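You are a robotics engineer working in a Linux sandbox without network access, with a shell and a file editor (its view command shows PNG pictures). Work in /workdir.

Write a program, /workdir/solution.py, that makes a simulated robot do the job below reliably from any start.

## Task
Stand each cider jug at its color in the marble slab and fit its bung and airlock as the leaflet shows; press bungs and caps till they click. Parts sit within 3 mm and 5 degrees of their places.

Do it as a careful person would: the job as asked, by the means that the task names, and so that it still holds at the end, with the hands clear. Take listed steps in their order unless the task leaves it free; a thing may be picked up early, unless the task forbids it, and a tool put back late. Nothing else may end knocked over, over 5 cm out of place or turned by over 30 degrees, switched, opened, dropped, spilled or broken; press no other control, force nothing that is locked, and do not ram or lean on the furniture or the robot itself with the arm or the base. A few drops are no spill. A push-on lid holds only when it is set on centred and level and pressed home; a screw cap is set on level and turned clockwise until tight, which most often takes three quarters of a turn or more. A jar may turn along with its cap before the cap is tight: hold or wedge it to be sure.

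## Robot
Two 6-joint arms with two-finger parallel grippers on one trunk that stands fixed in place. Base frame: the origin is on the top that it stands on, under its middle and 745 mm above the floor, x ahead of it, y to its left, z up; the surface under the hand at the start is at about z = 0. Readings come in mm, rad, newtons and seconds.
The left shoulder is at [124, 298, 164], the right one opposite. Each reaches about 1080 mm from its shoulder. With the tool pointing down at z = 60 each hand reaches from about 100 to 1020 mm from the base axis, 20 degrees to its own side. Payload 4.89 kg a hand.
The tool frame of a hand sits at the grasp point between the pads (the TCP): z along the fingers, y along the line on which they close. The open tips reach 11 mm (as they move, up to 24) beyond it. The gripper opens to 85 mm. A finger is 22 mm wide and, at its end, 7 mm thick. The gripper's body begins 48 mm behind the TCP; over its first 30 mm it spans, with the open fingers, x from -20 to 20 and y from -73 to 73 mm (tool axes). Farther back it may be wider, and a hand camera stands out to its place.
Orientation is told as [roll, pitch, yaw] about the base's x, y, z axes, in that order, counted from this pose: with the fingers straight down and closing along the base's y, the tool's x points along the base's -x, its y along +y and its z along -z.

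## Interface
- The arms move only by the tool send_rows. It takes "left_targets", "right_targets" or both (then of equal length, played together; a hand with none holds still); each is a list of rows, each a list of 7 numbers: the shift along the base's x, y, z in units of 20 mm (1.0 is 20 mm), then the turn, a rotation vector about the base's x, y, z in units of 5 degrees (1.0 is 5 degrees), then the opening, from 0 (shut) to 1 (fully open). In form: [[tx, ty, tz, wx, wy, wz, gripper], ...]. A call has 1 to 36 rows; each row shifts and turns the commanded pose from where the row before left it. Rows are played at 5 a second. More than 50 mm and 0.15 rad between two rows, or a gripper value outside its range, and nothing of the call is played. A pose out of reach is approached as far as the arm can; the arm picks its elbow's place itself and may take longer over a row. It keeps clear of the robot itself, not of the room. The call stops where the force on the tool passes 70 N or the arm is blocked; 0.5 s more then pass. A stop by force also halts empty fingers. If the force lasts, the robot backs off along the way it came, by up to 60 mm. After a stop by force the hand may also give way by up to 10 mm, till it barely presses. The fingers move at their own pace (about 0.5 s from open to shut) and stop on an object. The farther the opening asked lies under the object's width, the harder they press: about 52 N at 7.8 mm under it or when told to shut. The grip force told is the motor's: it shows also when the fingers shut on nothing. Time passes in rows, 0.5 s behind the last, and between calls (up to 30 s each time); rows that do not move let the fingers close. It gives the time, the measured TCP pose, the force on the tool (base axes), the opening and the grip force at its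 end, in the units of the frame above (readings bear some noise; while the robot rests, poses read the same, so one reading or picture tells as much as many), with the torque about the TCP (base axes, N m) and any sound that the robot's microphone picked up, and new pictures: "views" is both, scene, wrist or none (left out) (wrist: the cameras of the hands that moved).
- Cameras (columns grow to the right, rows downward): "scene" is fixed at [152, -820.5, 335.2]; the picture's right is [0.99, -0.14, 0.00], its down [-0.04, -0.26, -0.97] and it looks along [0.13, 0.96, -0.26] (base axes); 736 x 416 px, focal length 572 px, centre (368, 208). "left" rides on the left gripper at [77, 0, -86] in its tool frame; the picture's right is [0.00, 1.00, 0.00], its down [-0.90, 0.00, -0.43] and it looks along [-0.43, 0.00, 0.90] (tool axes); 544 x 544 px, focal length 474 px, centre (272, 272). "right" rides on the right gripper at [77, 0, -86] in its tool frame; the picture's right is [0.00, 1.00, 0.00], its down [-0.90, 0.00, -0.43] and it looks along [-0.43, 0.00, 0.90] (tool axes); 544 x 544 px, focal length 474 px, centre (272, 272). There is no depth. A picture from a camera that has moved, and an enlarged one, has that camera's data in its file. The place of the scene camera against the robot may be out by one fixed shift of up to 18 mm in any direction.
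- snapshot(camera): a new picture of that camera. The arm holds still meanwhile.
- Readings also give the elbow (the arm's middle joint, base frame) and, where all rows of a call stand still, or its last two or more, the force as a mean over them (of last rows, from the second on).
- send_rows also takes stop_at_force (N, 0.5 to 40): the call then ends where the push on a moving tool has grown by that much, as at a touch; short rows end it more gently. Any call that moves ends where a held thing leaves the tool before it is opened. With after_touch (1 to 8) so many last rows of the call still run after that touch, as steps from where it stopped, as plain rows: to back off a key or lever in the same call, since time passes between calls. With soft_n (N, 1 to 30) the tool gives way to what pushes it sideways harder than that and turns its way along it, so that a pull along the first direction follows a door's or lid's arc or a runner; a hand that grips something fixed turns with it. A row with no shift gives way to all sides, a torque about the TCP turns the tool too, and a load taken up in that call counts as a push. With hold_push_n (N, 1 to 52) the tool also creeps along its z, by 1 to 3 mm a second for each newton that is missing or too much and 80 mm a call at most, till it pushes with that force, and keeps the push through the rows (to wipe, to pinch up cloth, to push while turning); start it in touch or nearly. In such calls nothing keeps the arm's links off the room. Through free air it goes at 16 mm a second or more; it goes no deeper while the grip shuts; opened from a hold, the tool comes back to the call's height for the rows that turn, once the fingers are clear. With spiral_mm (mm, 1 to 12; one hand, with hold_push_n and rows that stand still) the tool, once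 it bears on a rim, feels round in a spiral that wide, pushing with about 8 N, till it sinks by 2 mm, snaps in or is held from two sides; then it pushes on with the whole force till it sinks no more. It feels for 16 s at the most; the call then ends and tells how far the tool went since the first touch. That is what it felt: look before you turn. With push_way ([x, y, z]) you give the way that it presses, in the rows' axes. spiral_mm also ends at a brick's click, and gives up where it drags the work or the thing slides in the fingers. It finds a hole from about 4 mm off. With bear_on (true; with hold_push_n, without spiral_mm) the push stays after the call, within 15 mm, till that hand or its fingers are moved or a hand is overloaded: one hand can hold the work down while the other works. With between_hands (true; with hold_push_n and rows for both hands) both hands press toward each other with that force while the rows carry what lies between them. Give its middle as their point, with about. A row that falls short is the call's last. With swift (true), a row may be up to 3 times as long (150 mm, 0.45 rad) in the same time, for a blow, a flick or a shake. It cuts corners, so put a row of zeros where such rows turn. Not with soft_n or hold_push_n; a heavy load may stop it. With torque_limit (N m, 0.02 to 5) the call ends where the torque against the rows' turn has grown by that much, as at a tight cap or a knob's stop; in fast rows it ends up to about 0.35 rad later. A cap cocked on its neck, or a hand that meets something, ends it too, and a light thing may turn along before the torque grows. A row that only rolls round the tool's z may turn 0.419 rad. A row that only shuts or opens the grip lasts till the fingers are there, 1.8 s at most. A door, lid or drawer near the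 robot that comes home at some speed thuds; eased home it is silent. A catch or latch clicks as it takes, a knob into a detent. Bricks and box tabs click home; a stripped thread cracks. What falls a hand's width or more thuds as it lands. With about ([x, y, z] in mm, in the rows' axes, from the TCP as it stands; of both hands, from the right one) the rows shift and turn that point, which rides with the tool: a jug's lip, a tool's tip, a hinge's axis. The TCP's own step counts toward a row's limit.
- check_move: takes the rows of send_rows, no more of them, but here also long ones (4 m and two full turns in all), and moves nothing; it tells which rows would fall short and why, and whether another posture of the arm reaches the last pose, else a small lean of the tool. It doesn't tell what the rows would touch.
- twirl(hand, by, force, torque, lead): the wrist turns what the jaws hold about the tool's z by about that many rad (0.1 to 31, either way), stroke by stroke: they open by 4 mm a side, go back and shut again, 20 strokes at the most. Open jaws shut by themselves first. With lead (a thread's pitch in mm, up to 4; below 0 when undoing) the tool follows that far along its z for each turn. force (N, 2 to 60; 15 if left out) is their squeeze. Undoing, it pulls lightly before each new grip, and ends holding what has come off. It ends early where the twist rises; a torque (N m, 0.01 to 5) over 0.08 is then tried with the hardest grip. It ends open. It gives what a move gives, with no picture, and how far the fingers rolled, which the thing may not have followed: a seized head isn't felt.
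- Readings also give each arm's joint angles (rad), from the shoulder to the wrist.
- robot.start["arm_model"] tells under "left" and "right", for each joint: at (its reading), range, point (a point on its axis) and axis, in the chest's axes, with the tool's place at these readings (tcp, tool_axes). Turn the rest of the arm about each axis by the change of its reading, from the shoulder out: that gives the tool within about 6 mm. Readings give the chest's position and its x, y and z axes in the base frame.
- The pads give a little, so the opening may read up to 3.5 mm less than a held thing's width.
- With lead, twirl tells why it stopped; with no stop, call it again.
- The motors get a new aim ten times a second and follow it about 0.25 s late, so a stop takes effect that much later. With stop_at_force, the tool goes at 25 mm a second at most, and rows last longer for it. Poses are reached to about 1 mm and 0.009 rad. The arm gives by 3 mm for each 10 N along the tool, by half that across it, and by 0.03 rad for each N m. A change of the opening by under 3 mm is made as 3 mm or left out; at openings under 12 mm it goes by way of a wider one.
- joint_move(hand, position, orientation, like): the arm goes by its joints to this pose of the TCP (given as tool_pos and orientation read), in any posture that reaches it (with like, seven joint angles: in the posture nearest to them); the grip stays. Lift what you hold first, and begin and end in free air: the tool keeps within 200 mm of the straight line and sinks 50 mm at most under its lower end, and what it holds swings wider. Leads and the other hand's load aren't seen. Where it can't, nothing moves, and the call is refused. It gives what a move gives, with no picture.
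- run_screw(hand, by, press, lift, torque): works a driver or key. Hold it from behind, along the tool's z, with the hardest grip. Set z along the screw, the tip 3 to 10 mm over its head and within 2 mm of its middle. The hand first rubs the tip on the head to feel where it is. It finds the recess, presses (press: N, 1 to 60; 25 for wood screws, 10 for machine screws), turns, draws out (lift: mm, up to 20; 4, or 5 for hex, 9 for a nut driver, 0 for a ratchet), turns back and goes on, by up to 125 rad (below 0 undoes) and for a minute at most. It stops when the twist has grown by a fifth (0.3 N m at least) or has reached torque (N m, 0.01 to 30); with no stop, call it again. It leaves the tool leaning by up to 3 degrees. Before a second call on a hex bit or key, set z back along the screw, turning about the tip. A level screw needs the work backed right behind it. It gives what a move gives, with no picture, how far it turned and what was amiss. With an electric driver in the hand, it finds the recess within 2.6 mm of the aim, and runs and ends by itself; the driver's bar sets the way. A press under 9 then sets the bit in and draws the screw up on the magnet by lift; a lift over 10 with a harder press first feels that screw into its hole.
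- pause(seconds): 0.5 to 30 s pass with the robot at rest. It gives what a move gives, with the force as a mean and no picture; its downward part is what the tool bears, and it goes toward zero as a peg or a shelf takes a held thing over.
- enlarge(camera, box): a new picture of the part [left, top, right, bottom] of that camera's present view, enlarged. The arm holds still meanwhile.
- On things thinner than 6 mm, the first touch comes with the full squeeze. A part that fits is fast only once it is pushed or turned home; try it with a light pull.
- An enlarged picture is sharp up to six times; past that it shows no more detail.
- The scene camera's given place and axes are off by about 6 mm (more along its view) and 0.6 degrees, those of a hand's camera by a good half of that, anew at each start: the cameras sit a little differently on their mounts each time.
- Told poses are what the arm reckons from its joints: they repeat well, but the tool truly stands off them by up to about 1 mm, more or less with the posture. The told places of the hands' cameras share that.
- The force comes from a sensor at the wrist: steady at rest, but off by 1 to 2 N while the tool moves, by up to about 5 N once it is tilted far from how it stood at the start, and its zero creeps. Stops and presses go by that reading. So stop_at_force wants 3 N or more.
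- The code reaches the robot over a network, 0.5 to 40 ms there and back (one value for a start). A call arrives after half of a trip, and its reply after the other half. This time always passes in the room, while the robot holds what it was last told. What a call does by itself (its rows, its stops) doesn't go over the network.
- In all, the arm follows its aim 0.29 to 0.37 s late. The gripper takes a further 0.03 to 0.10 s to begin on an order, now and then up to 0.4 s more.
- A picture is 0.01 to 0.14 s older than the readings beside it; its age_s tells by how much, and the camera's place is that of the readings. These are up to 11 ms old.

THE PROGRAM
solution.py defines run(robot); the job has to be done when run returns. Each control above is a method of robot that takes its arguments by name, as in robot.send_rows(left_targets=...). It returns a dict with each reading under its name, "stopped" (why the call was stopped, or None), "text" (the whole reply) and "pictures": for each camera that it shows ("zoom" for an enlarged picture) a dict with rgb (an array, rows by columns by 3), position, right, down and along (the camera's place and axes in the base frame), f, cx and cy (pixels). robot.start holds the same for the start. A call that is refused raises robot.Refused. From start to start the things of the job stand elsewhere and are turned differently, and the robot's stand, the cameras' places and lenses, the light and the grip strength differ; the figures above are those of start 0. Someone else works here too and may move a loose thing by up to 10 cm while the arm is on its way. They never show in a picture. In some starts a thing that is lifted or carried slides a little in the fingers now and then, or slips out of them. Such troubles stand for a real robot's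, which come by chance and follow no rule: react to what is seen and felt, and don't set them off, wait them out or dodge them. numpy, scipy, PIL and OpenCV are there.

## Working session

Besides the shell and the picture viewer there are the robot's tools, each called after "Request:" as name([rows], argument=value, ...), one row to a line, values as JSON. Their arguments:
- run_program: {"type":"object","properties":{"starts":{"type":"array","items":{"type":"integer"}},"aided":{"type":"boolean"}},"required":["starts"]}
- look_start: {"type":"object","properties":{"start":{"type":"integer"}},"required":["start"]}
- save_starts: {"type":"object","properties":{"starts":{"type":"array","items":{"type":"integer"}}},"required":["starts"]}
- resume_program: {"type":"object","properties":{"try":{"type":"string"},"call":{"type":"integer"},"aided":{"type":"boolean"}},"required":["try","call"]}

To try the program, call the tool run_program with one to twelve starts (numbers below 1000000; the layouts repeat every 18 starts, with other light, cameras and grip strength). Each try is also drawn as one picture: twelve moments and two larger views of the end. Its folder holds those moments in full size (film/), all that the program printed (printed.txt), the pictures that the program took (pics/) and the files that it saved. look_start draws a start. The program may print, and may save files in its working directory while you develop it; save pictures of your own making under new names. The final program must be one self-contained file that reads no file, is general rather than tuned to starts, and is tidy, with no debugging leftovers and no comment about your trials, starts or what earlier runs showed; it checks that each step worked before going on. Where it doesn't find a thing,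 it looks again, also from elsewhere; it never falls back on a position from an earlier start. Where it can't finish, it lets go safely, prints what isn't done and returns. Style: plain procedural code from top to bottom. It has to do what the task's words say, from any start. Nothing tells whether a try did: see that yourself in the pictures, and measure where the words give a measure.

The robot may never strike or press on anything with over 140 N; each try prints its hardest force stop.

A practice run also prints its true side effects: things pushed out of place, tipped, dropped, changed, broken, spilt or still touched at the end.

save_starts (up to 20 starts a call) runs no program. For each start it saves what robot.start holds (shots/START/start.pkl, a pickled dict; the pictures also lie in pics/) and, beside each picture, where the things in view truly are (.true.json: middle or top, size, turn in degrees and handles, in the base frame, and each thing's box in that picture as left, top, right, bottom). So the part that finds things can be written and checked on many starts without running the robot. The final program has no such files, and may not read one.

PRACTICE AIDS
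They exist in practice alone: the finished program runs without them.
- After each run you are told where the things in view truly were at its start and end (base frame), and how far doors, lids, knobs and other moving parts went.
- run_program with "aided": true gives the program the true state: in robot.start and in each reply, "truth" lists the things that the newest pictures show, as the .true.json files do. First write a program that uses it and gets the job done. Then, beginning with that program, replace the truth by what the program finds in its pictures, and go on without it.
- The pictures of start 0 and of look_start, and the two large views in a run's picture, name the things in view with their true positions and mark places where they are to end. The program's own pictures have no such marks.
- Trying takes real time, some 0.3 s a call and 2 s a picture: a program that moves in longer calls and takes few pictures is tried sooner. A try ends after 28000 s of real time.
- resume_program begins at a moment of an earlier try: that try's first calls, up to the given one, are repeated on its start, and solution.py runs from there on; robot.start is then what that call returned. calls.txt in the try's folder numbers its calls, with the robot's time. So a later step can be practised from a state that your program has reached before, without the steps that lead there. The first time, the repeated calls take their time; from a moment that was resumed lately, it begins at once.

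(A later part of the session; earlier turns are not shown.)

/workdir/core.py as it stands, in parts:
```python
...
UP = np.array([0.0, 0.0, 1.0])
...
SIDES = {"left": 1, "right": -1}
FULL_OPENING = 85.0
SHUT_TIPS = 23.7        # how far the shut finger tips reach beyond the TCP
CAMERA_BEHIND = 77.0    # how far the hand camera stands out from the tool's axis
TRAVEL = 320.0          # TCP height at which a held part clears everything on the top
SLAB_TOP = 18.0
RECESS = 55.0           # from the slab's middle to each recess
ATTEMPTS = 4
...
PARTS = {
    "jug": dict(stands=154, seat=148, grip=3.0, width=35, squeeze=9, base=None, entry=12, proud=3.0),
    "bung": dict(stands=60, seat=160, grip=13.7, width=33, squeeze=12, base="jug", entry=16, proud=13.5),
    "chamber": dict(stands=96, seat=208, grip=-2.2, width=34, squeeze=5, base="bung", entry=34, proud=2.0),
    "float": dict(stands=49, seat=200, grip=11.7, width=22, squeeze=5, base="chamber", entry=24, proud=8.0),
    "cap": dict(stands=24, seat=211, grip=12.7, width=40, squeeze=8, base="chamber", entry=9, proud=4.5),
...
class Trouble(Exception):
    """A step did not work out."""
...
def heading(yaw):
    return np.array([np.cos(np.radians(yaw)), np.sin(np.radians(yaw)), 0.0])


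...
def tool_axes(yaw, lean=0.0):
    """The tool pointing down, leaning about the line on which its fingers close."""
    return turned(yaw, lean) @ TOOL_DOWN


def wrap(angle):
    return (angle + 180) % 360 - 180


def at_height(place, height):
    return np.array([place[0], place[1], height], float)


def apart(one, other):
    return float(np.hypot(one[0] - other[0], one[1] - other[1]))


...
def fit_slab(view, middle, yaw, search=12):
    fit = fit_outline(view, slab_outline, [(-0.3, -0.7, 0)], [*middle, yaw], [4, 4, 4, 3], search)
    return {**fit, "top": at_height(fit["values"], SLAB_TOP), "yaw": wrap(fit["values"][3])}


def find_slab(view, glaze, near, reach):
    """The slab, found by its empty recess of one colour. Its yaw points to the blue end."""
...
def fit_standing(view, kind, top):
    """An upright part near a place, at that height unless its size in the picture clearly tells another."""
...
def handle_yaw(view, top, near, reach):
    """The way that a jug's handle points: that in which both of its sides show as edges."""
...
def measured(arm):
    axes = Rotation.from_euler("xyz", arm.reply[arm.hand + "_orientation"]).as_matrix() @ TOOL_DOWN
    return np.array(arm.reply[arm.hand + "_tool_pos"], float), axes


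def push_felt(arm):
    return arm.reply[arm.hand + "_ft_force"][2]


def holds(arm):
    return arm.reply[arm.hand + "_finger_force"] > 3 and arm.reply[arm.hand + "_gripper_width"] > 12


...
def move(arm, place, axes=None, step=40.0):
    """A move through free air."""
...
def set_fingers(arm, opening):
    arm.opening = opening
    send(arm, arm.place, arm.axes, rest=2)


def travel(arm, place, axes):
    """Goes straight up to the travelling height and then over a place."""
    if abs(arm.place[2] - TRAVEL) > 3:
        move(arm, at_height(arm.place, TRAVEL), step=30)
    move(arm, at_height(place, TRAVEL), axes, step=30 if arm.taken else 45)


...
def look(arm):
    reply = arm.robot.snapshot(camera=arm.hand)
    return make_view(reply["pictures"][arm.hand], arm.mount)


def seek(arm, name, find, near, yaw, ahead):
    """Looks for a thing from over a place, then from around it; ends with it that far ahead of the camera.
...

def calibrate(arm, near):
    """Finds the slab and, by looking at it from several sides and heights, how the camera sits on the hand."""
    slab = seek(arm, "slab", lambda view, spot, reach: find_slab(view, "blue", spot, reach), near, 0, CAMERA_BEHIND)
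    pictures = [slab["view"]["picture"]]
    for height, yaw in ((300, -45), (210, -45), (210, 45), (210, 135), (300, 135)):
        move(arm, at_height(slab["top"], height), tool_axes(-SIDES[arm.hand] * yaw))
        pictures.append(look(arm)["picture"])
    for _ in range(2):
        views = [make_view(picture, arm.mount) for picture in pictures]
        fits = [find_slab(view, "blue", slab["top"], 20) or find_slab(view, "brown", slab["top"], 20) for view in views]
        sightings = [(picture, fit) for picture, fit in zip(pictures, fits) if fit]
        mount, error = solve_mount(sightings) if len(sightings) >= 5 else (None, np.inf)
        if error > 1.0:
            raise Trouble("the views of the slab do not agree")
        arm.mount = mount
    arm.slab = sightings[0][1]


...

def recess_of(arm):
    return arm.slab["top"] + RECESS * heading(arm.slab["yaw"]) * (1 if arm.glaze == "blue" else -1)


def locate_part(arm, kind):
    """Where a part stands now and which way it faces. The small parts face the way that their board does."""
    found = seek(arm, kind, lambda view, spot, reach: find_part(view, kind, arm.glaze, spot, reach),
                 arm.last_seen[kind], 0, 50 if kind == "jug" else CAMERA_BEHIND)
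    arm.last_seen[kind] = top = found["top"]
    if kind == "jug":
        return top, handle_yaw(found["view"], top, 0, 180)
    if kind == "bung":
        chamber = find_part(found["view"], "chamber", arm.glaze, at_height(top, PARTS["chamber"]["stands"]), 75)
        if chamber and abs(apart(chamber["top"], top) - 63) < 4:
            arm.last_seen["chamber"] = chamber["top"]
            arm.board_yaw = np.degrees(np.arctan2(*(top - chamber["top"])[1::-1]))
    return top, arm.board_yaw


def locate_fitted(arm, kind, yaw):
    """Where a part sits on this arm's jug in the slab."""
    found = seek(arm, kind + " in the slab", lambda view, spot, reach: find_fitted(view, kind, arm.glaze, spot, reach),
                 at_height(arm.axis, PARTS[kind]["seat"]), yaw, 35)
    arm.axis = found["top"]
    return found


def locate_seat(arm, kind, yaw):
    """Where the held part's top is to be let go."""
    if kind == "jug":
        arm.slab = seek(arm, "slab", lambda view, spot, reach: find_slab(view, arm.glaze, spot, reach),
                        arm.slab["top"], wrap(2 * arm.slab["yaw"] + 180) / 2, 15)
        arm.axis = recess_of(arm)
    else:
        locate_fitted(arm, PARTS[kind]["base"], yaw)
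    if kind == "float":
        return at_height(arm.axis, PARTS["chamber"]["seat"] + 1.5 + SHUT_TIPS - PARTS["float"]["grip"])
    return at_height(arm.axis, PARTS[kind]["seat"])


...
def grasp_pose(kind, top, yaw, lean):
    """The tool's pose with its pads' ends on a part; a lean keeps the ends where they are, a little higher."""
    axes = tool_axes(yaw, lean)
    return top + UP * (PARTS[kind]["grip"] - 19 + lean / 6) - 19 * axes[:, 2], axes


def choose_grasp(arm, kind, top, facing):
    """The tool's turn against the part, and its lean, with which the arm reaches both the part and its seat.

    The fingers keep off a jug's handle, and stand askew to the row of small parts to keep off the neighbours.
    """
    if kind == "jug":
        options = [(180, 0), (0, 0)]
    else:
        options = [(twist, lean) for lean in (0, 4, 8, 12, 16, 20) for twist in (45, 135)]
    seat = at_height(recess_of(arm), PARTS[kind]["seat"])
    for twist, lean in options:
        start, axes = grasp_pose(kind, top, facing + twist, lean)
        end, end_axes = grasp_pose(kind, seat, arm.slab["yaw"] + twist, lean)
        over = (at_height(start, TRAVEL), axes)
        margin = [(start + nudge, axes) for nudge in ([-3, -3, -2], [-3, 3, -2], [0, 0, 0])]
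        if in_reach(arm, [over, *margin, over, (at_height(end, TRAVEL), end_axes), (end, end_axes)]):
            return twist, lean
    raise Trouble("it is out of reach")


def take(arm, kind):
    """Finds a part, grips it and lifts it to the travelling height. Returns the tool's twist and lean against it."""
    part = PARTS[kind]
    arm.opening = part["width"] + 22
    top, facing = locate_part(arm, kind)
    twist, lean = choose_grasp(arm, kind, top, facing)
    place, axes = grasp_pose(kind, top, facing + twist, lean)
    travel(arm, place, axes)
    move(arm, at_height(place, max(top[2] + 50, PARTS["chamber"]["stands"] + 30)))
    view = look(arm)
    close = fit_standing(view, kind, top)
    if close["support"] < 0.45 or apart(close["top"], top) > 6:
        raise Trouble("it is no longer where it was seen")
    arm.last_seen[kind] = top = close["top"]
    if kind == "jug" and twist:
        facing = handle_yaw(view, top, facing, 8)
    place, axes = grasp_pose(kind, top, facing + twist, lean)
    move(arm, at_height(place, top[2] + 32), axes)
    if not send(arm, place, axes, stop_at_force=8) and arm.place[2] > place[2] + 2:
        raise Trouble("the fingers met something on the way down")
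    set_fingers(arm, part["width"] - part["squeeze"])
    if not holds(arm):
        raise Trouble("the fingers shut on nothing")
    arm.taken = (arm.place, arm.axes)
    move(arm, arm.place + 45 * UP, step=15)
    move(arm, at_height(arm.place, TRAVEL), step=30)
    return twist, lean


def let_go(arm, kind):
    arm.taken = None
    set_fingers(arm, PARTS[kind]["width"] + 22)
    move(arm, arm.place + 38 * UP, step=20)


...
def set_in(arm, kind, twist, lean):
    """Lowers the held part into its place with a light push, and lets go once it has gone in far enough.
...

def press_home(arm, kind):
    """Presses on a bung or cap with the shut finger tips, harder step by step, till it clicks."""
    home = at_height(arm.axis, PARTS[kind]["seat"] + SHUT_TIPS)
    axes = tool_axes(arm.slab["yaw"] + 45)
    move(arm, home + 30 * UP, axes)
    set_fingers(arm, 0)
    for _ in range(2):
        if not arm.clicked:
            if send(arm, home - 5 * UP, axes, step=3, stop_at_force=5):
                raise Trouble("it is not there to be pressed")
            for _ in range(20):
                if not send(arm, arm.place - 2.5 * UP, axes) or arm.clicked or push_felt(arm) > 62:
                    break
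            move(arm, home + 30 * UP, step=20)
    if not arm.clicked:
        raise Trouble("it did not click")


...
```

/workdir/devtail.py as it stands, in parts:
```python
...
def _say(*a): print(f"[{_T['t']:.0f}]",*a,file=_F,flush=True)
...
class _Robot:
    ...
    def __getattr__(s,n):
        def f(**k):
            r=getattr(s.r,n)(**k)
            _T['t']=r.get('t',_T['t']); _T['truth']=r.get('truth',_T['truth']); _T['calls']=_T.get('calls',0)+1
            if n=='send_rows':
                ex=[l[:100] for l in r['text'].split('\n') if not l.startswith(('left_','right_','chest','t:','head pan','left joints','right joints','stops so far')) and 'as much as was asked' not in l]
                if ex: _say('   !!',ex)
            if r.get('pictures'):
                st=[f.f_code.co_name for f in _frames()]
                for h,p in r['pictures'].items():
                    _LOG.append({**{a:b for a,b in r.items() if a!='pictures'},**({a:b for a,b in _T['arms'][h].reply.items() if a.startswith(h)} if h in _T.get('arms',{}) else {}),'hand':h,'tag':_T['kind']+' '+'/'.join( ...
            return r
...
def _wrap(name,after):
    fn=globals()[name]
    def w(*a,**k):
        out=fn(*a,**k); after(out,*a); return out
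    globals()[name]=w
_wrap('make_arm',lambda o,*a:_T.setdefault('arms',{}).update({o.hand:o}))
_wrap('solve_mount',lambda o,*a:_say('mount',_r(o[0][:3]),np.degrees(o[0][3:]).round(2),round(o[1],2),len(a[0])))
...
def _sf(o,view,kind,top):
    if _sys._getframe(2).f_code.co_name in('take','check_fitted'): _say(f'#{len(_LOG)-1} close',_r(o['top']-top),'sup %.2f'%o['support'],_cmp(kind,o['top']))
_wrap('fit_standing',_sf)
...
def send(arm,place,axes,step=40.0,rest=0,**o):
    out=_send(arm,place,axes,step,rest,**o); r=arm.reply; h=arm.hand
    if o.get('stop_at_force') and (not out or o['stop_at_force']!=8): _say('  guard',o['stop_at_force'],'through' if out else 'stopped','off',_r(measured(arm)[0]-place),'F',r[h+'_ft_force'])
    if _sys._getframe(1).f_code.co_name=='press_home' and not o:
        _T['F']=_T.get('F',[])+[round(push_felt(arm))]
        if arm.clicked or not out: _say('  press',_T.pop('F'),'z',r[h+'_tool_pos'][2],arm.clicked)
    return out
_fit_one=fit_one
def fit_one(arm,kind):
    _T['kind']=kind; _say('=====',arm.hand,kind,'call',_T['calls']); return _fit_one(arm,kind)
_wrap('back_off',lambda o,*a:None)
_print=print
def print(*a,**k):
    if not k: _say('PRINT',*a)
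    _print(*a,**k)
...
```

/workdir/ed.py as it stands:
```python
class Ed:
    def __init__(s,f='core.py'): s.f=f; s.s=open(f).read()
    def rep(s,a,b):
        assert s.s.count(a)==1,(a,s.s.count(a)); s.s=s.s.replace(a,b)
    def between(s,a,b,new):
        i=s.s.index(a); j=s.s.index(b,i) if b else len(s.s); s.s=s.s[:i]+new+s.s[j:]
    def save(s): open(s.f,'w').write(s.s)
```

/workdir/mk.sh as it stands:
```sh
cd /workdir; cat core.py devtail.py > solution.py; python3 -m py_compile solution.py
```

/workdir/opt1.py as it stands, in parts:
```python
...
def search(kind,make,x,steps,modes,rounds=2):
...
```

```bash
cd /workdir; python3 - <<'E'
from ed import *
e=Ed()
e.rep('width=33, squeeze=12,','width=33, squeeze=5,')
e.between('def take(arm','def let_go','''def grip(arm, kind, top, yaw, lean):
    """Lowers the open fingers round a part from close over it and shuts them."""
    place, axes = grasp_pose(kind, top, yaw, lean)
    move(arm, at_height(place, top[2] + 32), axes)
    if not send(arm, place, axes, stop_at_force=8) and arm.place[2] > place[2] + 2:
        raise Trouble("the fingers met something on the way down")
    set_fingers(arm, PARTS[kind]["width"] - PARTS[kind]["squeeze"])
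    if not holds(arm):
        raise Trouble("the fingers shut on nothing")


def take(arm, kind):
    """Finds a part, grips it and lifts it to the travelling height. Returns the tool's twist and lean against it."""
    arm.opening = PARTS[kind]["width"] + CLEARANCE
    top, facing = locate_part(arm, kind)
    twist, lean = choose_grasp(arm, kind, top, facing)
    place, axes = grasp_pose(kind, top, facing + twist, lean)
    travel(arm, place, axes)
    move(arm, at_height(place, max(top[2] + 50, PARTS["chamber"]["stands"] + 30)))
    view = look(arm)
    close = fit_standing(view, kind, top)
    if close["support"] < 0.45 or apart(close["top"], top) > 10:
        raise Trouble("it is no longer where it was seen")
    arm.last_seen[kind] = top = close["top"]
    if kind == "jug" and twist:
        facing = handle_yaw(view, top, facing, 8)
    grip(arm, kind, top, facing + twist, lean)
    arm.taken = (arm.place, arm.axes)
    move(arm, arm.place + 45 * UP, step=15)
    move(arm, at_height(arm.place, TRAVEL), step=30)
    return twist, lean


''')
e.between('def let_go','# ----','''def let_go(arm):
    arm.taken = None
    set_fingers(arm, arm.reply[arm.hand + "_gripper_width"] + CLEARANCE)
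    move(arm, arm.place + 38 * UP, step=20)


''')
e.rep('            let_go(arm, kind)\n','            let_go(arm)\n')
e.rep('SLAB_TOP = 18.0\n','CLEARANCE = 22.0        # how much wider than a part the fingers open\nSLAB_TOP = 18.0\n')
e.between('def press_home',None,'''def place_part(arm, kind):
    """Takes a part to its place and sees that it sits there. A bung or cap still stands proud, to be pressed."""
    set_in(arm, kind, *take(arm, kind))
    if kind in ("bung", "cap"):
        return
    found = locate_fitted(arm, kind, arm.slab["yaw"] + (180 if kind == "jug" else 45))
    seen = fit_standing(found["view"], kind, found["top"])
    if seen["top"][2] > PARTS[kind]["seat"] + 6:
        arm.last_seen[kind] = seen["top"]
        raise Trouble("it sits too high")


def press_home(arm, kind):
    """Presses on a bung or cap with the shut finger tips, harder step by step, till it clicks."""
    if arm.clicked:
        return
    if arm.place[2] > TRAVEL - 3:
        locate_fitted(arm, kind, arm.slab["yaw"] + 45)
    home = at_height(arm.axis, PARTS[kind]["seat"] + SHUT_TIPS)
    axes = tool_axes(arm.slab["yaw"] + 45)
    move(arm, home + 35 * UP, axes)
    set_fingers(arm, 0)
    if send(arm, home - 5 * UP, axes, step=3, stop_at_force=5):
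        raise Trouble("it is not there to be pressed")
    for _ in range(20):
        if not send(arm, arm.place - 2.5 * UP, axes) or arm.clicked or push_felt(arm) > 62:
            break
    move(arm, home + 35 * UP, step=20)
    if not arm.clicked:
        raise Trouble("it did not click")


def align_handle(arm, kind):
    """Sees that the jug's handle points to the blue end, and turns the jug in its recess where it does not."""
    arm.opening = PARTS["jug"]["width"] + CLEARANCE
    for _ in range(3):
        found = locate_fitted(arm, kind, arm.slab["yaw"] + 180)
        lip = at_height(found["top"], PARTS["jug"]["seat"])
        slabs = [fit_slab(found["view"], at_height(lip, SLAB_TOP) - recess_offset(arm, yaw), yaw)
                 for yaw in arm.slab["yaw"] + np.arange(-30, 31, 5)]
        slab = max(slabs, key=lambda fit: fit["support"])
        if slab["support"] > 0.4:
            arm.slab = slab
        facing = handle_yaw(found["view"], lip, arm.slab["yaw"], 40)
        if abs(wrap(facing - arm.slab["yaw"])) < 2.8:
            return
        travel(arm, lip, tool_axes(facing + 180))
        grip(arm, "jug", lip, facing + 180, 0)
        send(arm, arm.place, tool_axes(arm.slab["yaw"] + 180), rest=2)
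        let_go(arm)
    raise Trouble("the handle points the wrong way")


# ---------------------------------------------------------------- the job

def back_off(arm):
    """Ends an attempt safely: a part that is being carried goes back to where it was taken from."""
    taken, arm.taken = arm.taken, None
    if taken and holds(arm):
        place, axes = taken
        send(arm, at_height(arm.place, TRAVEL), arm.axes, step=25)
        send(arm, at_height(place, TRAVEL), axes, step=30)
        send(arm, place + 45 * UP, axes, step=25)
        send(arm, place - 8 * UP, axes, step=3, stop_at_force=6)
    if holds(arm):
        set_fingers(arm, arm.reply[arm.hand + "_gripper_width"] + CLEARANCE)
    send(arm, at_height(arm.place, TRAVEL), arm.axes, step=25)


def attempt(arm, step, *details):
    """Does a step, trying afresh where it goes wrong. Tells whether it worked."""
    for _ in range(ATTEMPTS):
        try:
            step(arm, *details)
            return True
        except (Trouble, arm.robot.Refused) as trouble:
            print(f"{arm.hand} arm, {step.__name__.replace('_', ' ')}", *details, "-", trouble)
            back_off(arm)
    return False


def make_arm(robot, hand):
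    arm = SimpleNamespace(robot=robot, hand=hand, reply=robot.start, opening=FULL_OPENING, mount=np.zeros(6),
                          taken=None, clicked=False, load=0.0, glaze=None, board_yaw=-90.0, done=[])
    arm.place, arm.axes = measured(arm)
    return arm


def run(robot):
    arms = [make_arm(robot, hand) for hand in SIDES]
    for arm in arms:
        attempt(arm, park)
    for arm in arms:
        if attempt(arm, calibrate):
            attempt(arm, survey, [glaze for glaze in GLAZES if all(glaze != other.glaze for other in arms)])
        attempt(arm, park)
    for number, kind in enumerate(PARTS):
        steps = [place_part] + [press_home] * (kind in ("bung", "cap")) + [align_handle] * (kind in ("jug", "bung"))
        for arm in arms:
            if arm.glaze and len(arm.done) == number:
                if all(attempt(arm, step, kind) for step in steps):
                    arm.done.append(kind)
                attempt(arm, park)
    missing = [f"{glaze} {kind}" for glaze in GLAZES for kind in PARTS
               if not any(arm.glaze == glaze and kind in arm.done for arm in arms)]
    print("Not done: " + ", ".join(missing) if missing else "Both jugs stand in the slab with bungs and airlocks fitted.")
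''')
e.rep('FULL_OPENING = 85.0\n','GLAZES = ("blue", "brown")\nFULL_OPENING = 85.0\n')
e.rep('def calibrate(arm, near):','def calibrate(arm):')
e.rep('''    slab = seek(arm, "slab", lambda view, spot, reach: find_slab(view, "blue", spot, reach), near, 0, CAMERA_BEHIND)''','''    in_front = np.array([310.0, 80.0, SLAB_TOP])
    slab = seek(arm, "slab", lambda view, spot, reach: find_slab(view, "blue", spot, reach), in_front, 0, CAMERA_BEHIND)''')
e.between('def recess_of','def locate_part','''def recess_offset(arm, yaw):
    """The way from the middle of a slab with this yaw to the recess for this arm's jug."""
    return RECESS * heading(yaw) * (1 if arm.glaze == "blue" else -1)


''')
e.rep('arm.axis = recess_of(arm)','arm.axis = arm.slab["top"] + recess_offset(arm, arm.slab["yaw"])')
e.rep('at_height(recess_of(arm), PARTS','at_height(arm.slab["top"] + recess_offset(arm, arm.slab["yaw"]), PARTS')
e.save()
d=Ed('devtail.py')
d.between('_fit_one=fit_one','_wrap(\'back_off\'','''_attempt=attempt
def attempt(arm,step,*a):
    if step.__name__=='place_part': _T['kind']=a[0]; _say('=====',arm.hand,a[0],'call',_T.get('calls'))
    return _attempt(arm,step,*a)
''')
d.rep("'check_fitted','press_home','recover')","'place_part','press_home','align_handle')")
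d.rep("in('take','check_fitted')","in('take','place_part')")
d.rep("        out=fn(*a,**k); after(out,*a); return out\n","        out=fn(*a,**k); after(out,*a); return out\n    w.__name__=name\n")
d.rep("_wrap('back_off',lambda o,*a:None)","_wrap('withdraw',lambda o,arm,*a:_say('WITHDRAW',o))\n_wrap('align_handle',lambda o,arm,*a:_say('slab yaw %.1f sup %.2f'%(arm.slab['yaw'],arm.slab['support'])))")
d.rep("_T['kind']+' '+'/'.join(x for x in st[::-1] if x in","_T['kind']+' '+'/'.join({'place_part':'check_fitted'}.get(x,x) for x in st[::-1] if (x!='place_part' or not {'take','set_in'}&set(st)) and x in")
d.save()
E
./mk.sh
cat > rep.py <<'E'
import sys,glob,re
for d in sorted(sum([glob.glob('runs/'+a+'*') for a in sys.argv[1:]],[])):
    T=open(d+'/out.txt').read().split('\n'); print('##',d[5:]); ctx=''
    for l in T:
        if '=====' in l: ctx=' '.join(l.split()[2:4])
        m=re.search(r'sup ([\d.]+)',l); odd=False
        if m and float(m.group(1))<(0.5 if 'slab yaw' not in l else 0.55): odd=True
        m=re.search(r'slide \[(.*?)\] turn \[(.*?)\]',l)
        if m and (max(abs(float(x)) for x in m.group(1).split(','))>2.5 or abs(float(m.group(2).split(',')[2]))>2): odd=True
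        m=re.search(r'err \[(.*?)\]',l)
        if m and max(abs(float(x)) for x in m.group(1).split(','))>2.6 and 'seek slab' not in l: odd=True
        m=re.search(r'tilt (\d+)',l)
        if m and int(m.group(1))>1: odd=True
        if 'PRINT' in l and 'Both' not in l or 'WITHDRAW' in l or '!!' in l and not l.endswith("['heard: snap']"): odd=True
        if odd: print(ctx,l[:170])
    print('  peak',[max(eval(m)) for m in re.findall(r'press (\[.*?\])','\n'.join(T))],'handles',len(re.findall('\] handle','\n'.join(T))))
E
```

```text
(no output)
```

Request:
run_program(starts=[3,4,11,13,14,15,16,17], aided=true)

```text
start 3: the program ran to its end; ended at 451 s after 388 calls; force stops 0; side effects: none; picture: runs/022_start3/film.png
truly, at the start (base frame, mm): marble jug slab middle [315.0, 88.0, 9.0], turned -79.0 degrees; brown stoneware jug middle [366.0, -191.0, 83.0], turned -51.0 degrees; airlock chamber middle [265.0, -174.0, 55.0], turned -86.0 degrees; airlock float middle [373.0, -295.0, 31.0], turned -86.0 degrees; blue stoneware jug middle [367.0, 418.0, 83.0], turned -52.0 degrees; airlock chamber middle [265.0, 437.0, 55.0], turned -87.0 degrees; airlock float middle [371.0, 314.0, 31.0], turned -87.0 degrees; rubber bung middle [269.0, -237.0, 46.0], turned -86.0 degrees; airlock cap middle [278.0, -310.0, 18.0], turned -86.0 degrees; rubber bung middle [268.0, 374.0, 46.0], turned -87.0 degrees; airlock cap middle [277.0, 302.0, 18.0], turned -87.0 degrees; airlock leaflet middle [586.0, 59.0, 133.0], turned -101.0 degrees; blue jug board middle [323.0, 372.0, 24.0], turned -87.0 degrees; brown jug board middle [324.0, -238.0, 24.0], turned -86.0 degrees
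truly, at the end (base frame, mm): marble jug slab middle [315.0, 88.0, 9.0], turned -79.0 degrees; brown stoneware jug middle [304.0, 141.0, 77.0], turned -78.0 degrees; airlock chamber middle [304.0, 141.0, 167.0], turned -79.0 degrees; airlock float middle [304.0, 142.0, 182.0], turned -79.0 degrees; blue stoneware jug middle [325.0, 34.0, 77.0], turned -78.0 degrees; airlock chamber middle [325.0, 35.0, 167.0], turned -78.0 degrees; airlock float middle [325.0, 33.0, 182.0], turned -79.0 degrees; rubber bung middle [304.0, 141.0, 146.0], turned -79.0 degrees; airlock cap middle [304.0, 141.0, 205.0], turned -79.0 degrees; rubber bung middle [325.0, 35.0, 146.0], turned -79.0 degrees; airlock cap middle [325.0, 35.0, 205.0], turned -79.0 degrees; small green t-shirt middle [318.0, -526.0, 32.0], its own corners (two of the hem, then the upper outer ends) [[241.0, -531.0, 2.0], [311.0, -523.0, 1.0], [370.0, -620.0, 1.0], [264.0, -456.0, 1.0]], the middle of its top edge [409.0, -551.0, 2.0], 20% lying open; blue jug board middle [323.0, 371.0, 24.0], turned -87.0 degrees; brown jug board middle [324.0, -238.0, 24.0], turned -86.0 degrees
Both jugs stand in the slab with bungs and airlocks fitted.

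start 4: the program ran to its end; ended at 448 s after 394 calls; force stops 0; side effects: none; picture: runs/022_start4/film.png
truly, at the start (base frame, mm): marble jug slab middle [274.0, 108.0, 9.0], turned -106.0 degrees; brown stoneware jug middle [370.0, -146.0, 83.0], turned -55.0 degrees; airlock chamber middle [270.0, -122.0, 55.0], turned -90.0 degrees; airlock float middle [370.0, -250.0, 31.0], turned -90.0 degrees; blue stoneware jug middle [380.0, 466.0, 83.0], turned -56.0 degrees; airlock chamber middle [280.0, 492.0, 55.0], turned -91.0 degrees; airlock float middle [377.0, 362.0, 31.0], turned -91.0 degrees; rubber bung middle [270.0, -185.0, 46.0], turned -90.0 degrees; airlock cap middle [275.0, -258.0, 18.0], turned -90.0 degrees; rubber bung middle [279.0, 429.0, 46.0], turned -91.0 degrees; airlock cap middle [282.0, 356.0, 18.0], turned -91.0 degrees; airlock leaflet middle [594.0, 145.0, 133.0], turned -96.0 degrees; brown jug board middle [325.0, -190.0, 24.0], turned -90.0 degrees
truly, at the end (base frame, mm): marble jug slab middle [274.0, 108.0, 9.0], turned -106.0 degrees; brown stoneware jug middle [288.0, 160.0, 77.0], turned -105.0 degrees; airlock chamber middle [288.0, 161.0, 167.0], turned -106.0 degrees; airlock float middle [287.0, 160.0, 182.0], turned -107.0 degrees; blue stoneware jug middle [260.0, 55.0, 77.0], turned -105.0 degrees; airlock chamber middle [261.0, 55.0, 168.0], turned -107.0 degrees; airlock float middle [262.0, 54.0, 182.0], turned -106.0 degrees; rubber bung middle [288.0, 161.0, 146.0], turned -106.0 degrees; airlock cap middle [288.0, 161.0, 205.0], turned -106.0 degrees; rubber bung middle [260.0, 55.0, 147.0], turned -105.0 degrees; airlock cap middle [261.0, 55.0, 206.0], turned -106.0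 degrees; small green t-shirt middle [317.0, -476.0, 32.0], its own corners (two of the hem, then the upper outer ends) [[241.0, -481.0, 2.0], [311.0, -473.0, 1.0], [370.0, -570.0, 1.0], [264.0, -406.0, 1.0]], the middle of its top edge [409.0, -502.0, 2.0], 20% lying open; blue jug board middle [334.0, 423.0, 24.0], turned -91.0 degrees
Both jugs stand in the slab with bungs and airlocks fitted.

start 11: the program ran to its end; ended at 470 s after 392 calls; force stops 0; side effects: none; picture: runs/022_start11/film.png
truly, at the start (base frame, mm): marble jug slab middle [273.0, 88.0, 9.0], turned -88.0 degrees; brown stoneware jug middle [366.0, -141.0, 83.0], turned -52.0 degrees; airlock chamber middle [264.0, -122.0, 55.0], turned -87.0 degrees; airlock float middle [370.0, -245.0, 31.0], turned -87.0 degrees; blue stoneware jug middle [380.0, 453.0, 83.0], turned -59.0 degrees; airlock chamber middle [282.0, 483.0, 55.0], turned -94.0 degrees; airlock float middle [373.0, 349.0, 31.0], turned -94.0 degrees; rubber bung middle [267.0, -185.0, 46.0], turned -87.0 degrees; airlock cap middle [275.0, -258.0, 18.0], turned -87.0 degrees; rubber bung middle [278.0, 420.0, 46.0], turned -94.0 degrees; airlock cap middle [278.0, 347.0, 18.0], turned -94.0 degrees; airlock leaflet middle [601.0, 162.0, 133.0], turned -95.0 degrees; brown jug board middle [322.0, -188.0, 24.0], turned -87.0 degrees
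truly, at the end (base frame, mm): marble jug slab middle [273.0, 88.0, 9.0], turned -88.0 degrees; brown stoneware jug middle [273.0, 142.0, 77.0], turned -88.0 degrees; airlock chamber middle [273.0, 143.0, 167.0], turned -89.0 degrees; airlock float middle [274.0, 144.0, 182.0], turned -89.0 degrees; blue stoneware jug middle [277.0, 33.0, 77.0], turned -89.0 degrees; airlock chamber middle [277.0, 34.0, 168.0], turned -88.0 degrees; airlock float middle [277.0, 33.0, 182.0], turned -88.0 degrees; rubber bung middle [273.0, 143.0, 146.0], turned -89.0 degrees; airlock cap middle [274.0, 143.0, 205.0], turned -89.0 degrees; rubber bung middle [277.0, 34.0, 147.0], turned -88.0 degrees; airlock cap middle [277.0, 34.0, 206.0], turned -88.0 degrees; small green t-shirt middle [317.0, -476.0, 32.0], its own corners (two of the hem, then the upper outer ends) [[241.0, -481.0, 2.0], [311.0, -473.0, 1.0], [370.0, -570.0, 1.0], [264.0, -406.0, 1.0]], the middle of its top edge [409.0, -502.0, 2.0], 20% lying open; blue jug board middle [332.0, 411.0, 24.0], turned -94.0 degrees
left arm, place part bung - it slipped out of the fingers
Both jugs stand in the slab with bungs and airlocks fitted.

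start 13: the program ran to its end; ended at 480 s after 411 calls; force stops 0; side effects: none; picture: runs/022_start13/film.png
truly, at the start (base frame, mm): marble jug slab middle [305.0, 110.0, 9.0], turned -83.0 degrees; brown stoneware jug middle [351.0, -135.0, 83.0], turned -48.0 degrees; airlock chamber middle [248.0, -125.0, 55.0], turned -83.0 degrees; airlock float middle [364.0, -239.0, 31.0], turned -83.0 degrees; blue stoneware jug middle [364.0, 468.0, 83.0], turned -55.0 degrees; airlock chamber middle [264.0, 493.0, 55.0], turned -90.0 degrees; airlock float middle [363.0, 364.0, 31.0], turned -90.0 degrees; rubber bung middle [256.0, -187.0, 46.0], turned -83.0 degrees; airlock cap middle [271.0, -259.0, 18.0], turned -83.0 degrees; rubber bung middle [263.0, 430.0, 46.0], turned -90.0 degrees; airlock cap middle [268.0, 357.0, 18.0], turned -90.0 degrees; airlock leaflet middle [616.0, 140.0, 133.0], turned -92.0 degrees; brown jug board middle [312.0, -185.0, 24.0], turned -83.0 degrees
truly, at the end (base frame, mm): marble jug slab middle [305.0, 110.0, 9.0], turned -83.0 degrees; brown stoneware jug middle [298.0, 164.0, 77.0], turned -82.0 degrees; airlock chamber middle [299.0, 166.0, 167.0], turned -83.0 degrees; airlock float middle [299.0, 166.0, 182.0], turned -83.0 degrees; blue stoneware jug middle [312.0, 55.0, 77.0], turned -83.0 degrees; airlock chamber middle [313.0, 56.0, 167.0], turned -83.0 degrees; airlock float middle [313.0, 56.0, 182.0], turned -65.0 degrees; rubber bung middle [298.0, 165.0, 146.0], turned -82.0 degrees; airlock cap middle [299.0, 166.0, 205.0], turned -89.0 degrees; rubber bung middle [312.0, 56.0, 146.0], turned -82.0 degrees; airlock cap middle [313.0, 56.0, 205.0], turned -83.0 degrees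; small green t-shirt middle [317.0, -476.0, 32.0], its own corners (two of the hem, then the upper outer ends) [[241.0, -481.0, 2.0], [311.0, -473.0, 1.0], [370.0, -570.0, 1.0], [264.0, -406.0, 1.0]], the middle of its top edge [409.0, -502.0, 2.0], 20% lying open; blue jug board middle [318.0, 424.0, 24.0], turned -90.0 degrees
left arm, place part float - it slipped out of the fingers
right arm, place part cap - it slipped out of the fingers
Both jugs stand in the slab with bungs and airlocks fitted.

start 14: the program ran to its end; ended at 441 s after 394 calls; force stops 0; side effects: none; picture: runs/022_start14/film.png
truly, at the start (base frame, mm): marble jug slab middle [301.0, 43.0, 9.0], turned -115.0 degrees; brown stoneware jug middle [370.0, -196.0, 83.0], turned -55.0 degrees; airlock chamber middle [270.0, -172.0, 55.0], turned -90.0 degrees; airlock float middle [370.0, -300.0, 31.0], turned -90.0 degrees; blue stoneware jug middle [373.0, 383.0, 83.0], turned -54.0 degrees; airlock chamber middle [273.0, 405.0, 55.0], turned -89.0 degrees; airlock float middle [375.0, 278.0, 31.0], turned -89.0 degrees; rubber bung middle [270.0, -235.0, 46.0], turned -90.0 degrees; airlock cap middle [275.0, -308.0, 18.0], turned -90.0 degrees; rubber bung middle [274.0, 342.0, 46.0], turned -89.0 degrees; airlock cap middle [280.0, 269.0, 18.0], turned -89.0 degrees; airlock leaflet middle [597.0, -5.0, 133.0], turned -91.0 degrees; brown jug board middle [325.0, -240.0, 24.0], turned -90.0 degrees; blue jug board middle [329.0, 338.0, 24.0], turned -89.0 degrees
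truly, at the end (base frame, mm): marble jug slab middle [301.0, 43.0, 9.0], turned -115.0 degrees; brown stoneware jug middle [325.0, 92.0, 77.0], turned -114.0 degrees; airlock chamber middle [325.0, 93.0, 167.0], turned -110.0 degrees; airlock float middle [326.0, 92.0, 182.0], turned -114.0 degrees; blue stoneware jug middle [278.0, -7.0, 77.0], turned -115.0 degrees; airlock chamber middle [279.0, -7.0, 167.0], turned -114.0 degrees; airlock float middle [278.0, -6.0, 182.0], turned -115.0 degrees; rubber bung middle [325.0, 93.0, 146.0], turned -120.0 degrees; airlock cap middle [325.0, 93.0, 205.0], turned -115.0 degrees; rubber bung middle [279.0, -6.0, 146.0], turned -115.0 degrees; airlock cap middle [279.0, -7.0, 205.0], turned -115.0 degrees; small green t-shirt middle [317.0, -526.0, 32.0], its own corners (two of the hem, then the upper outer ends) [[241.0, -531.0, 2.0], [311.0, -523.0, 1.0], [370.0, -620.0, 1.0], [264.0, -456.0, 1.0]], the middle of its top edge [409.0, -552.0, 2.0], 20% lying open; blue jug board middle [329.0, 338.0, 24.0], turned -89.0 degrees; brown jug board middle [325.0, -240.0, 24.0], turned -90.0 degrees
right arm, place part chamber - it slipped out of the fingers
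Both jugs stand in the slab with bungs and airlocks fitted.

start 15: the program ran to its end; ended at 455 s after 404 calls; force stops 0; side effects: none; picture: runs/022_start15/film.png
truly, at the start (base frame, mm): marble jug slab middle [268.0, 108.0, 9.0], turned -65.0 degrees; brown stoneware jug middle [370.0, -146.0, 83.0], turned -55.0 degrees; airlock chamber middle [270.0, -122.0, 55.0], turned -90.0 degrees; airlock float middle [370.0, -250.0, 31.0], turned -90.0 degrees; blue stoneware jug middle [374.0, 438.0, 83.0], turned -61.0 degrees; airlock float middle [364.0, 334.0, 31.0], turned -96.0 degrees; rubber bung middle [270.0, -185.0, 46.0], turned -90.0 degrees; airlock cap middle [275.0, -258.0, 18.0], turned -90.0 degrees; rubber bung middle [270.0, 408.0, 46.0], turned -96.0 degrees; airlock cap middle [268.0, 335.0, 18.0], turned -96.0 degrees; airlock leaflet middle [576.0, 8.0, 133.0], turned -98.0 degrees; brown jug board middle [325.0, -190.0, 24.0], turned -90.0 degrees
truly, at the end (base frame, mm): marble jug slab middle [268.0, 108.0, 9.0], turned -65.0 degrees; brown stoneware jug middle [244.0, 157.0, 77.0], turned -65.0 degrees; airlock chamber middle [243.0, 158.0, 167.0], turned -65.0 degrees; airlock float middle [244.0, 157.0, 182.0], turned -66.0 degrees; blue stoneware jug middle [292.0, 58.0, 77.0], turned -65.0 degrees; airlock chamber middle [291.0, 58.0, 167.0], turned -65.0 degrees; airlock float middle [293.0, 57.0, 182.0], turned -66.0 degrees; rubber bung middle [244.0, 157.0, 146.0], turned -65.0 degrees; airlock cap middle [243.0, 158.0, 205.0], turned -66.0 degrees; rubber bung middle [291.0, 59.0, 146.0], turned -65.0 degrees; airlock cap middle [291.0, 58.0, 205.0], turned -65.0 degrees; small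 green t-shirt middle [317.0, -476.0, 32.0], its own corners (two of the hem, then the upper outer ends) [[241.0, -481.0, 2.0], [311.0, -473.0, 1.0], [370.0, -570.0, 1.0], [264.0, -406.0, 1.0]], the middle of its top edge [409.0, -502.0, 2.0], 20% lying open; blue jug board middle [325.0, 398.0, 24.0], turned -96.0 degrees
left arm, place part cap - the fingers shut on nothing
Both jugs stand in the slab with bungs and airlocks fitted.

start 16: the program ran to its end; ended at 460 s after 433 calls; force stops 0; side effects: none; picture: runs/022_start16/film.png
truly, at the start (base frame, mm): marble jug slab middle [336.0, 52.0, 9.0], turned -58.0 degrees; brown stoneware jug middle [371.0, -198.0, 83.0], turned -59.0 degrees; blue stoneware jug middle [363.0, 384.0, 83.0], turned -63.0 degrees; airlock chamber middle [267.0, 421.0, 55.0], turned -98.0 degrees; airlock float middle [349.0, 281.0, 31.0], turned -98.0 degrees; rubber bung middle [268.0, -230.0, 46.0], turned -94.0 degrees; airlock cap middle [269.0, -303.0, 18.0], turned -94.0 degrees; rubber bung middle [258.0, 358.0, 46.0], turned -98.0 degrees; airlock cap middle [254.0, 285.0, 18.0], turned -98.0 degrees; airlock leaflet middle [590.0, 70.0, 133.0], turned -94.0 degrees; blue jug board middle [312.0, 346.0, 24.0], turned -98.0 degrees; brown jug board middle [323.0, -239.0, 24.0], turned -94.0 degrees
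truly, at the end (base frame, mm): marble jug slab middle [336.0, 52.0, 9.0], turned -58.0 degrees; brown stoneware jug middle [308.0, 98.0, 77.0], turned -58.0 degrees; airlock chamber middle [308.0, 99.0, 167.0], turned -58.0 degrees; airlock float middle [400.0, -208.0, 23.0], turned 14.0 degrees; blue stoneware jug middle [366.0, 5.0, 77.0], turned -58.0 degrees; airlock chamber middle [366.0, 6.0, 167.0], turned -58.0 degrees; airlock float middle [364.0, 5.0, 182.0], turned -58.0 degrees; rubber bung middle [308.0, 99.0, 146.0], turned -59.0 degrees; airlock cap middle [269.0, -303.0, 18.0], turned -94.0 degrees; rubber bung middle [365.0, 6.0, 146.0], turned -59.0 degrees; airlock cap middle [366.0, 6.0, 205.0], turned -60.0 degrees; small green t-shirt middle [317.0, -526.0, 32.0], its own corners (two of the hem, then the upper outer ends) [[241.0, -531.0, 2.0], [311.0, -523.0, 1.0], [370.0, -620.0, 1.0], [264.0, -456.0, 1.0]], the middle of its top edge [409.0, -552.0, 2.0], 20% lying open; blue jug board middle [314.0, 348.0, 24.0], turned -98.0 degrees; brown jug board middle [323.0, -239.0, 24.0], turned -94.0 degrees
left arm, place part bung - it slipped out of the fingers
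right arm, place part float - it slipped out of the fingers
right arm, place part float - the float is not to be seen
right arm, place part float - the float is not to be seen
right arm, place part float - the float is not to be seen
Not done: brown float, brown cap

start 17: the program ran to its end; ended at 424 s after 381 calls; force stops 0; side effects: none; picture: runs/022_start17/film.png
truly, at the start (base frame, mm): marble jug slab middle [271.0, 130.0, 9.0], turned -71.0 degrees; brown stoneware jug middle [367.0, -138.0, 83.0], turned -53.0 degrees; airlock chamber middle [266.0, -118.0, 55.0], turned -88.0 degrees; airlock float middle [371.0, -242.0, 31.0], turned -88.0 degrees; blue stoneware jug middle [370.0, 454.0, 83.0], turned -55.0 degrees; airlock float middle [370.0, 350.0, 31.0], turned -90.0 degrees; rubber bung middle [269.0, -181.0, 46.0], turned -88.0 degrees; airlock cap middle [277.0, -254.0, 18.0], turned -88.0 degrees; rubber bung middle [270.0, 415.0, 46.0], turned -90.0 degrees; airlock cap middle [275.0, 342.0, 18.0], turned -90.0 degrees; airlock leaflet middle [605.0, 95.0, 133.0], turned -87.0 degrees; brown jug board middle [324.0, -184.0, 24.0], turned -88.0 degrees
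truly, at the end (base frame, mm): marble jug slab middle [271.0, 130.0, 9.0], turned -71.0 degrees; brown stoneware jug middle [255.0, 182.0, 77.0], turned -71.0 degrees; airlock chamber middle [255.0, 183.0, 167.0], turned -71.0 degrees; airlock float middle [255.0, 183.0, 182.0], turned -72.0 degrees; blue stoneware jug middle [288.0, 77.0, 77.0], turned -71.0 degrees; airlock chamber middle [289.0, 78.0, 167.0], turned -71.0 degrees; airlock float middle [291.0, 76.0, 182.0], turned -74.0 degrees; rubber bung middle [255.0, 182.0, 146.0], turned -76.0 degrees; airlock cap middle [255.0, 183.0, 205.0], turned -72.0 degrees; rubber bung middle [288.0, 78.0, 146.0], turned -71.0 degrees; airlock cap middle [289.0, 77.0, 206.0], turned -72.0 degrees; small green t-shirt middle [318.0, -476.0, 32.0], its own corners (two of the hem, then the upper outer ends) [[241.0, -481.0, 2.0], [311.0, -473.0, 1.0], [370.0, -570.0, 1.0], [264.0, -406.0, 1.0]], the middle of its top edge [409.0, -501.0, 2.0], 20% lying open; blue jug board middle [325.0, 410.0, 24.0], turned -90.0 degrees
Both jugs stand in the slab with bungs and airlocks fitted.
```

```bash
cd /workdir; python3 rep.py 022 2>&1 | grep -v Warn
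```

```text
  print('  peak',[max(eval(m)) for m in re.findall(r'press (\[.*?\])','\n'.join(T))],'handles',len(re.findall('\] handle','\n'.join(T))))
## 022_start11
left bung [145]    !! ['stopped in row 3 (left hand): the held thing left the tool; the commanded pose is now the measured o']
left bung [147]    !! ['stopped in row 3 (left hand): the held thing left the tool; the commanded pose is now the measured o']
left bung [147] PRINT left arm, place part bung - it slipped out of the fingers
right bung [210]    !! ['stopped in row 3 (right hand): the held thing left the tool; the commanded pose is now the measured ']
  peak [25, 31, 15, 17] handles 10
## 022_start13
left jug [80] #21 hold: slide [0.1, -0.1, -4.8] turn [0.0, 0.0, -0.5] sup 0.73 w 33.8 err [0.6, -0.9, 0.3] tyaw -82.0 tilt 0
right jug [118] #27 hold: slide [0.1, 0.4, -5.9] turn [0.0, 0.0, -1.0] sup 0.77 w 33.8 err [-0.3, 0.1, 0.0] tyaw -81.0 tilt 0
left bung [178] slab yaw -82.8 sup 0.54
left float [314]    !! ['stopped in row 4 (left hand): the held thing left the tool; the commanded pose is now the measured o']
left float [314] PRINT left arm, place part float - it slipped out of the fingers
right cap [434]    !! ['stopped in row 4 (right hand): the held thing left the tool; the commanded pose is now the measured ']
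right cap [434] PRINT right arm, place part cap - it slipped out of the fingers
  peak [22, 32, 14, 27] handles 10
## 022_start14
right bung [184]    !! ['stopped in row 3 (right hand): the held thing left the tool; the commanded pose is now the measured ']
right chamber [264] PRINT right arm, place part chamber - it slipped out of the fingers
right chamber [268]    !! ['heard: thud']
  peak [23, 23, 25, 27] handles 10
## 022_start15
right jug [114] #27 hold: slide [-0.6, -0.1, -1.2] turn [0.0, 0.0, 5.0] sup 0.80 w 33.5 err [-0.7, -0.8, 0.5] tyaw -70.0 tilt 0
left cap [369] PRINT left arm, place part cap - the fingers shut on nothing
right cap [434] #77 hold: slide [-0.6, 0.1, 7.2] turn [0.0, 0.0, 0.0] sup 0.88 w 38.8 err [-1.0, 0.2, -0.8] tyaw -66.0 tilt 1
  peak [41, 41, 28, 14] handles 10
## 022_start16
right jug [116] #27 hold: slide [-0.5, 0.2, -4.2] turn [0.0, 0.0, 2.5] sup 0.73 w 34.1 err [-0.9, -0.4, 0.1] tyaw -60.0 tilt 0
left bung [142]    !! ['stopped in row 3 (left hand): the held thing left the tool; the commanded pose is now the measured o']
left bung [144]    !! ['stopped in row 3 (left hand): the held thing left the tool; the commanded pose is now the measured o']
left bung [144] PRINT left arm, place part bung - it slipped out of the fingers
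right bung [208]    !! ['stopped in row 3 (right hand): the held thing left the tool; the commanded pose is now the measured ']
right float [362]    !! ['heard: thud', 'stopped in row 4 (right hand): the held thing left the tool; the commanded pose is now the measured ']
right float [362] PRINT right arm, place part float - it slipped out of the fingers
right float [380] PRINT right arm, place part float - the float is not to be seen
right float [397] PRINT right arm, place part float - the float is not to be seen
right float [414] PRINT right arm, place part float - the float is not to be seen
left cap [460] PRINT Not done: brown float, brown cap
  peak [25, 18, 26] handles 10
## 022_start17
  peak [34, 25, 21, 24] handles 10
## 022_start3
left jug [74] #18 hold: slide [-1.2, -0.7, -2.4] turn [0.0, 0.0, 4.5] sup 0.61 w 33.9 err [0.8, -0.6, -0.1] tyaw -83.0 tilt 0
left jug [80] WITHDRAW True
left jug [89] #20 hold: slide [-1.7, -0.6, -1.9] turn [0.0, 0.0, 4.5] sup 0.65 w 33.9 err [0.6, -1.0, 0.1] tyaw -83.0 tilt 0
right jug [127] #26 hold: slide [-0.4, 1.2, -2.6] turn [0.0, 0.0, 0.5] sup 0.74 w 33.9 err [-1.0, -1.2, 0.5] tyaw -79.0 tilt 0
left cap [388] #67 hold: slide [-0.8, -2.6, -0.2] turn [0.0, 0.0, 0.0] sup 0.83 w 39.1 err [-2.4, -2.1, 0.0] tyaw -79.0 tilt 0
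  peak [37, 24, 26, 17] handles 11
## 022_start4
right jug [120] WITHDRAW True
right jug [130] #29 hold: slide [-0.7, 0.1, -2.6] turn [0.0, 0.0, 4.0] sup 0.84 w 34.0 err [-1.0, -0.0, 0.4] tyaw -109.0 tilt 0
left chamber [261] #47 hold: slide [0.3, 0.7, 8.1] turn [0.0, 0.0, 0.0] sup 0.80 w 32.6 err [1.2, 0.3, 0.1] tyaw -106.0 tilt 0
left float [325] #58 hold: slide [-1.5, 0.8, 3.4] turn [0.0, 0.0, 0.0] sup 0.58 w 22.1 err [0.7, 1.5, -0.1] tyaw -106.0 tilt 1
  peak [30, 41, 16, 14] handles 11
```

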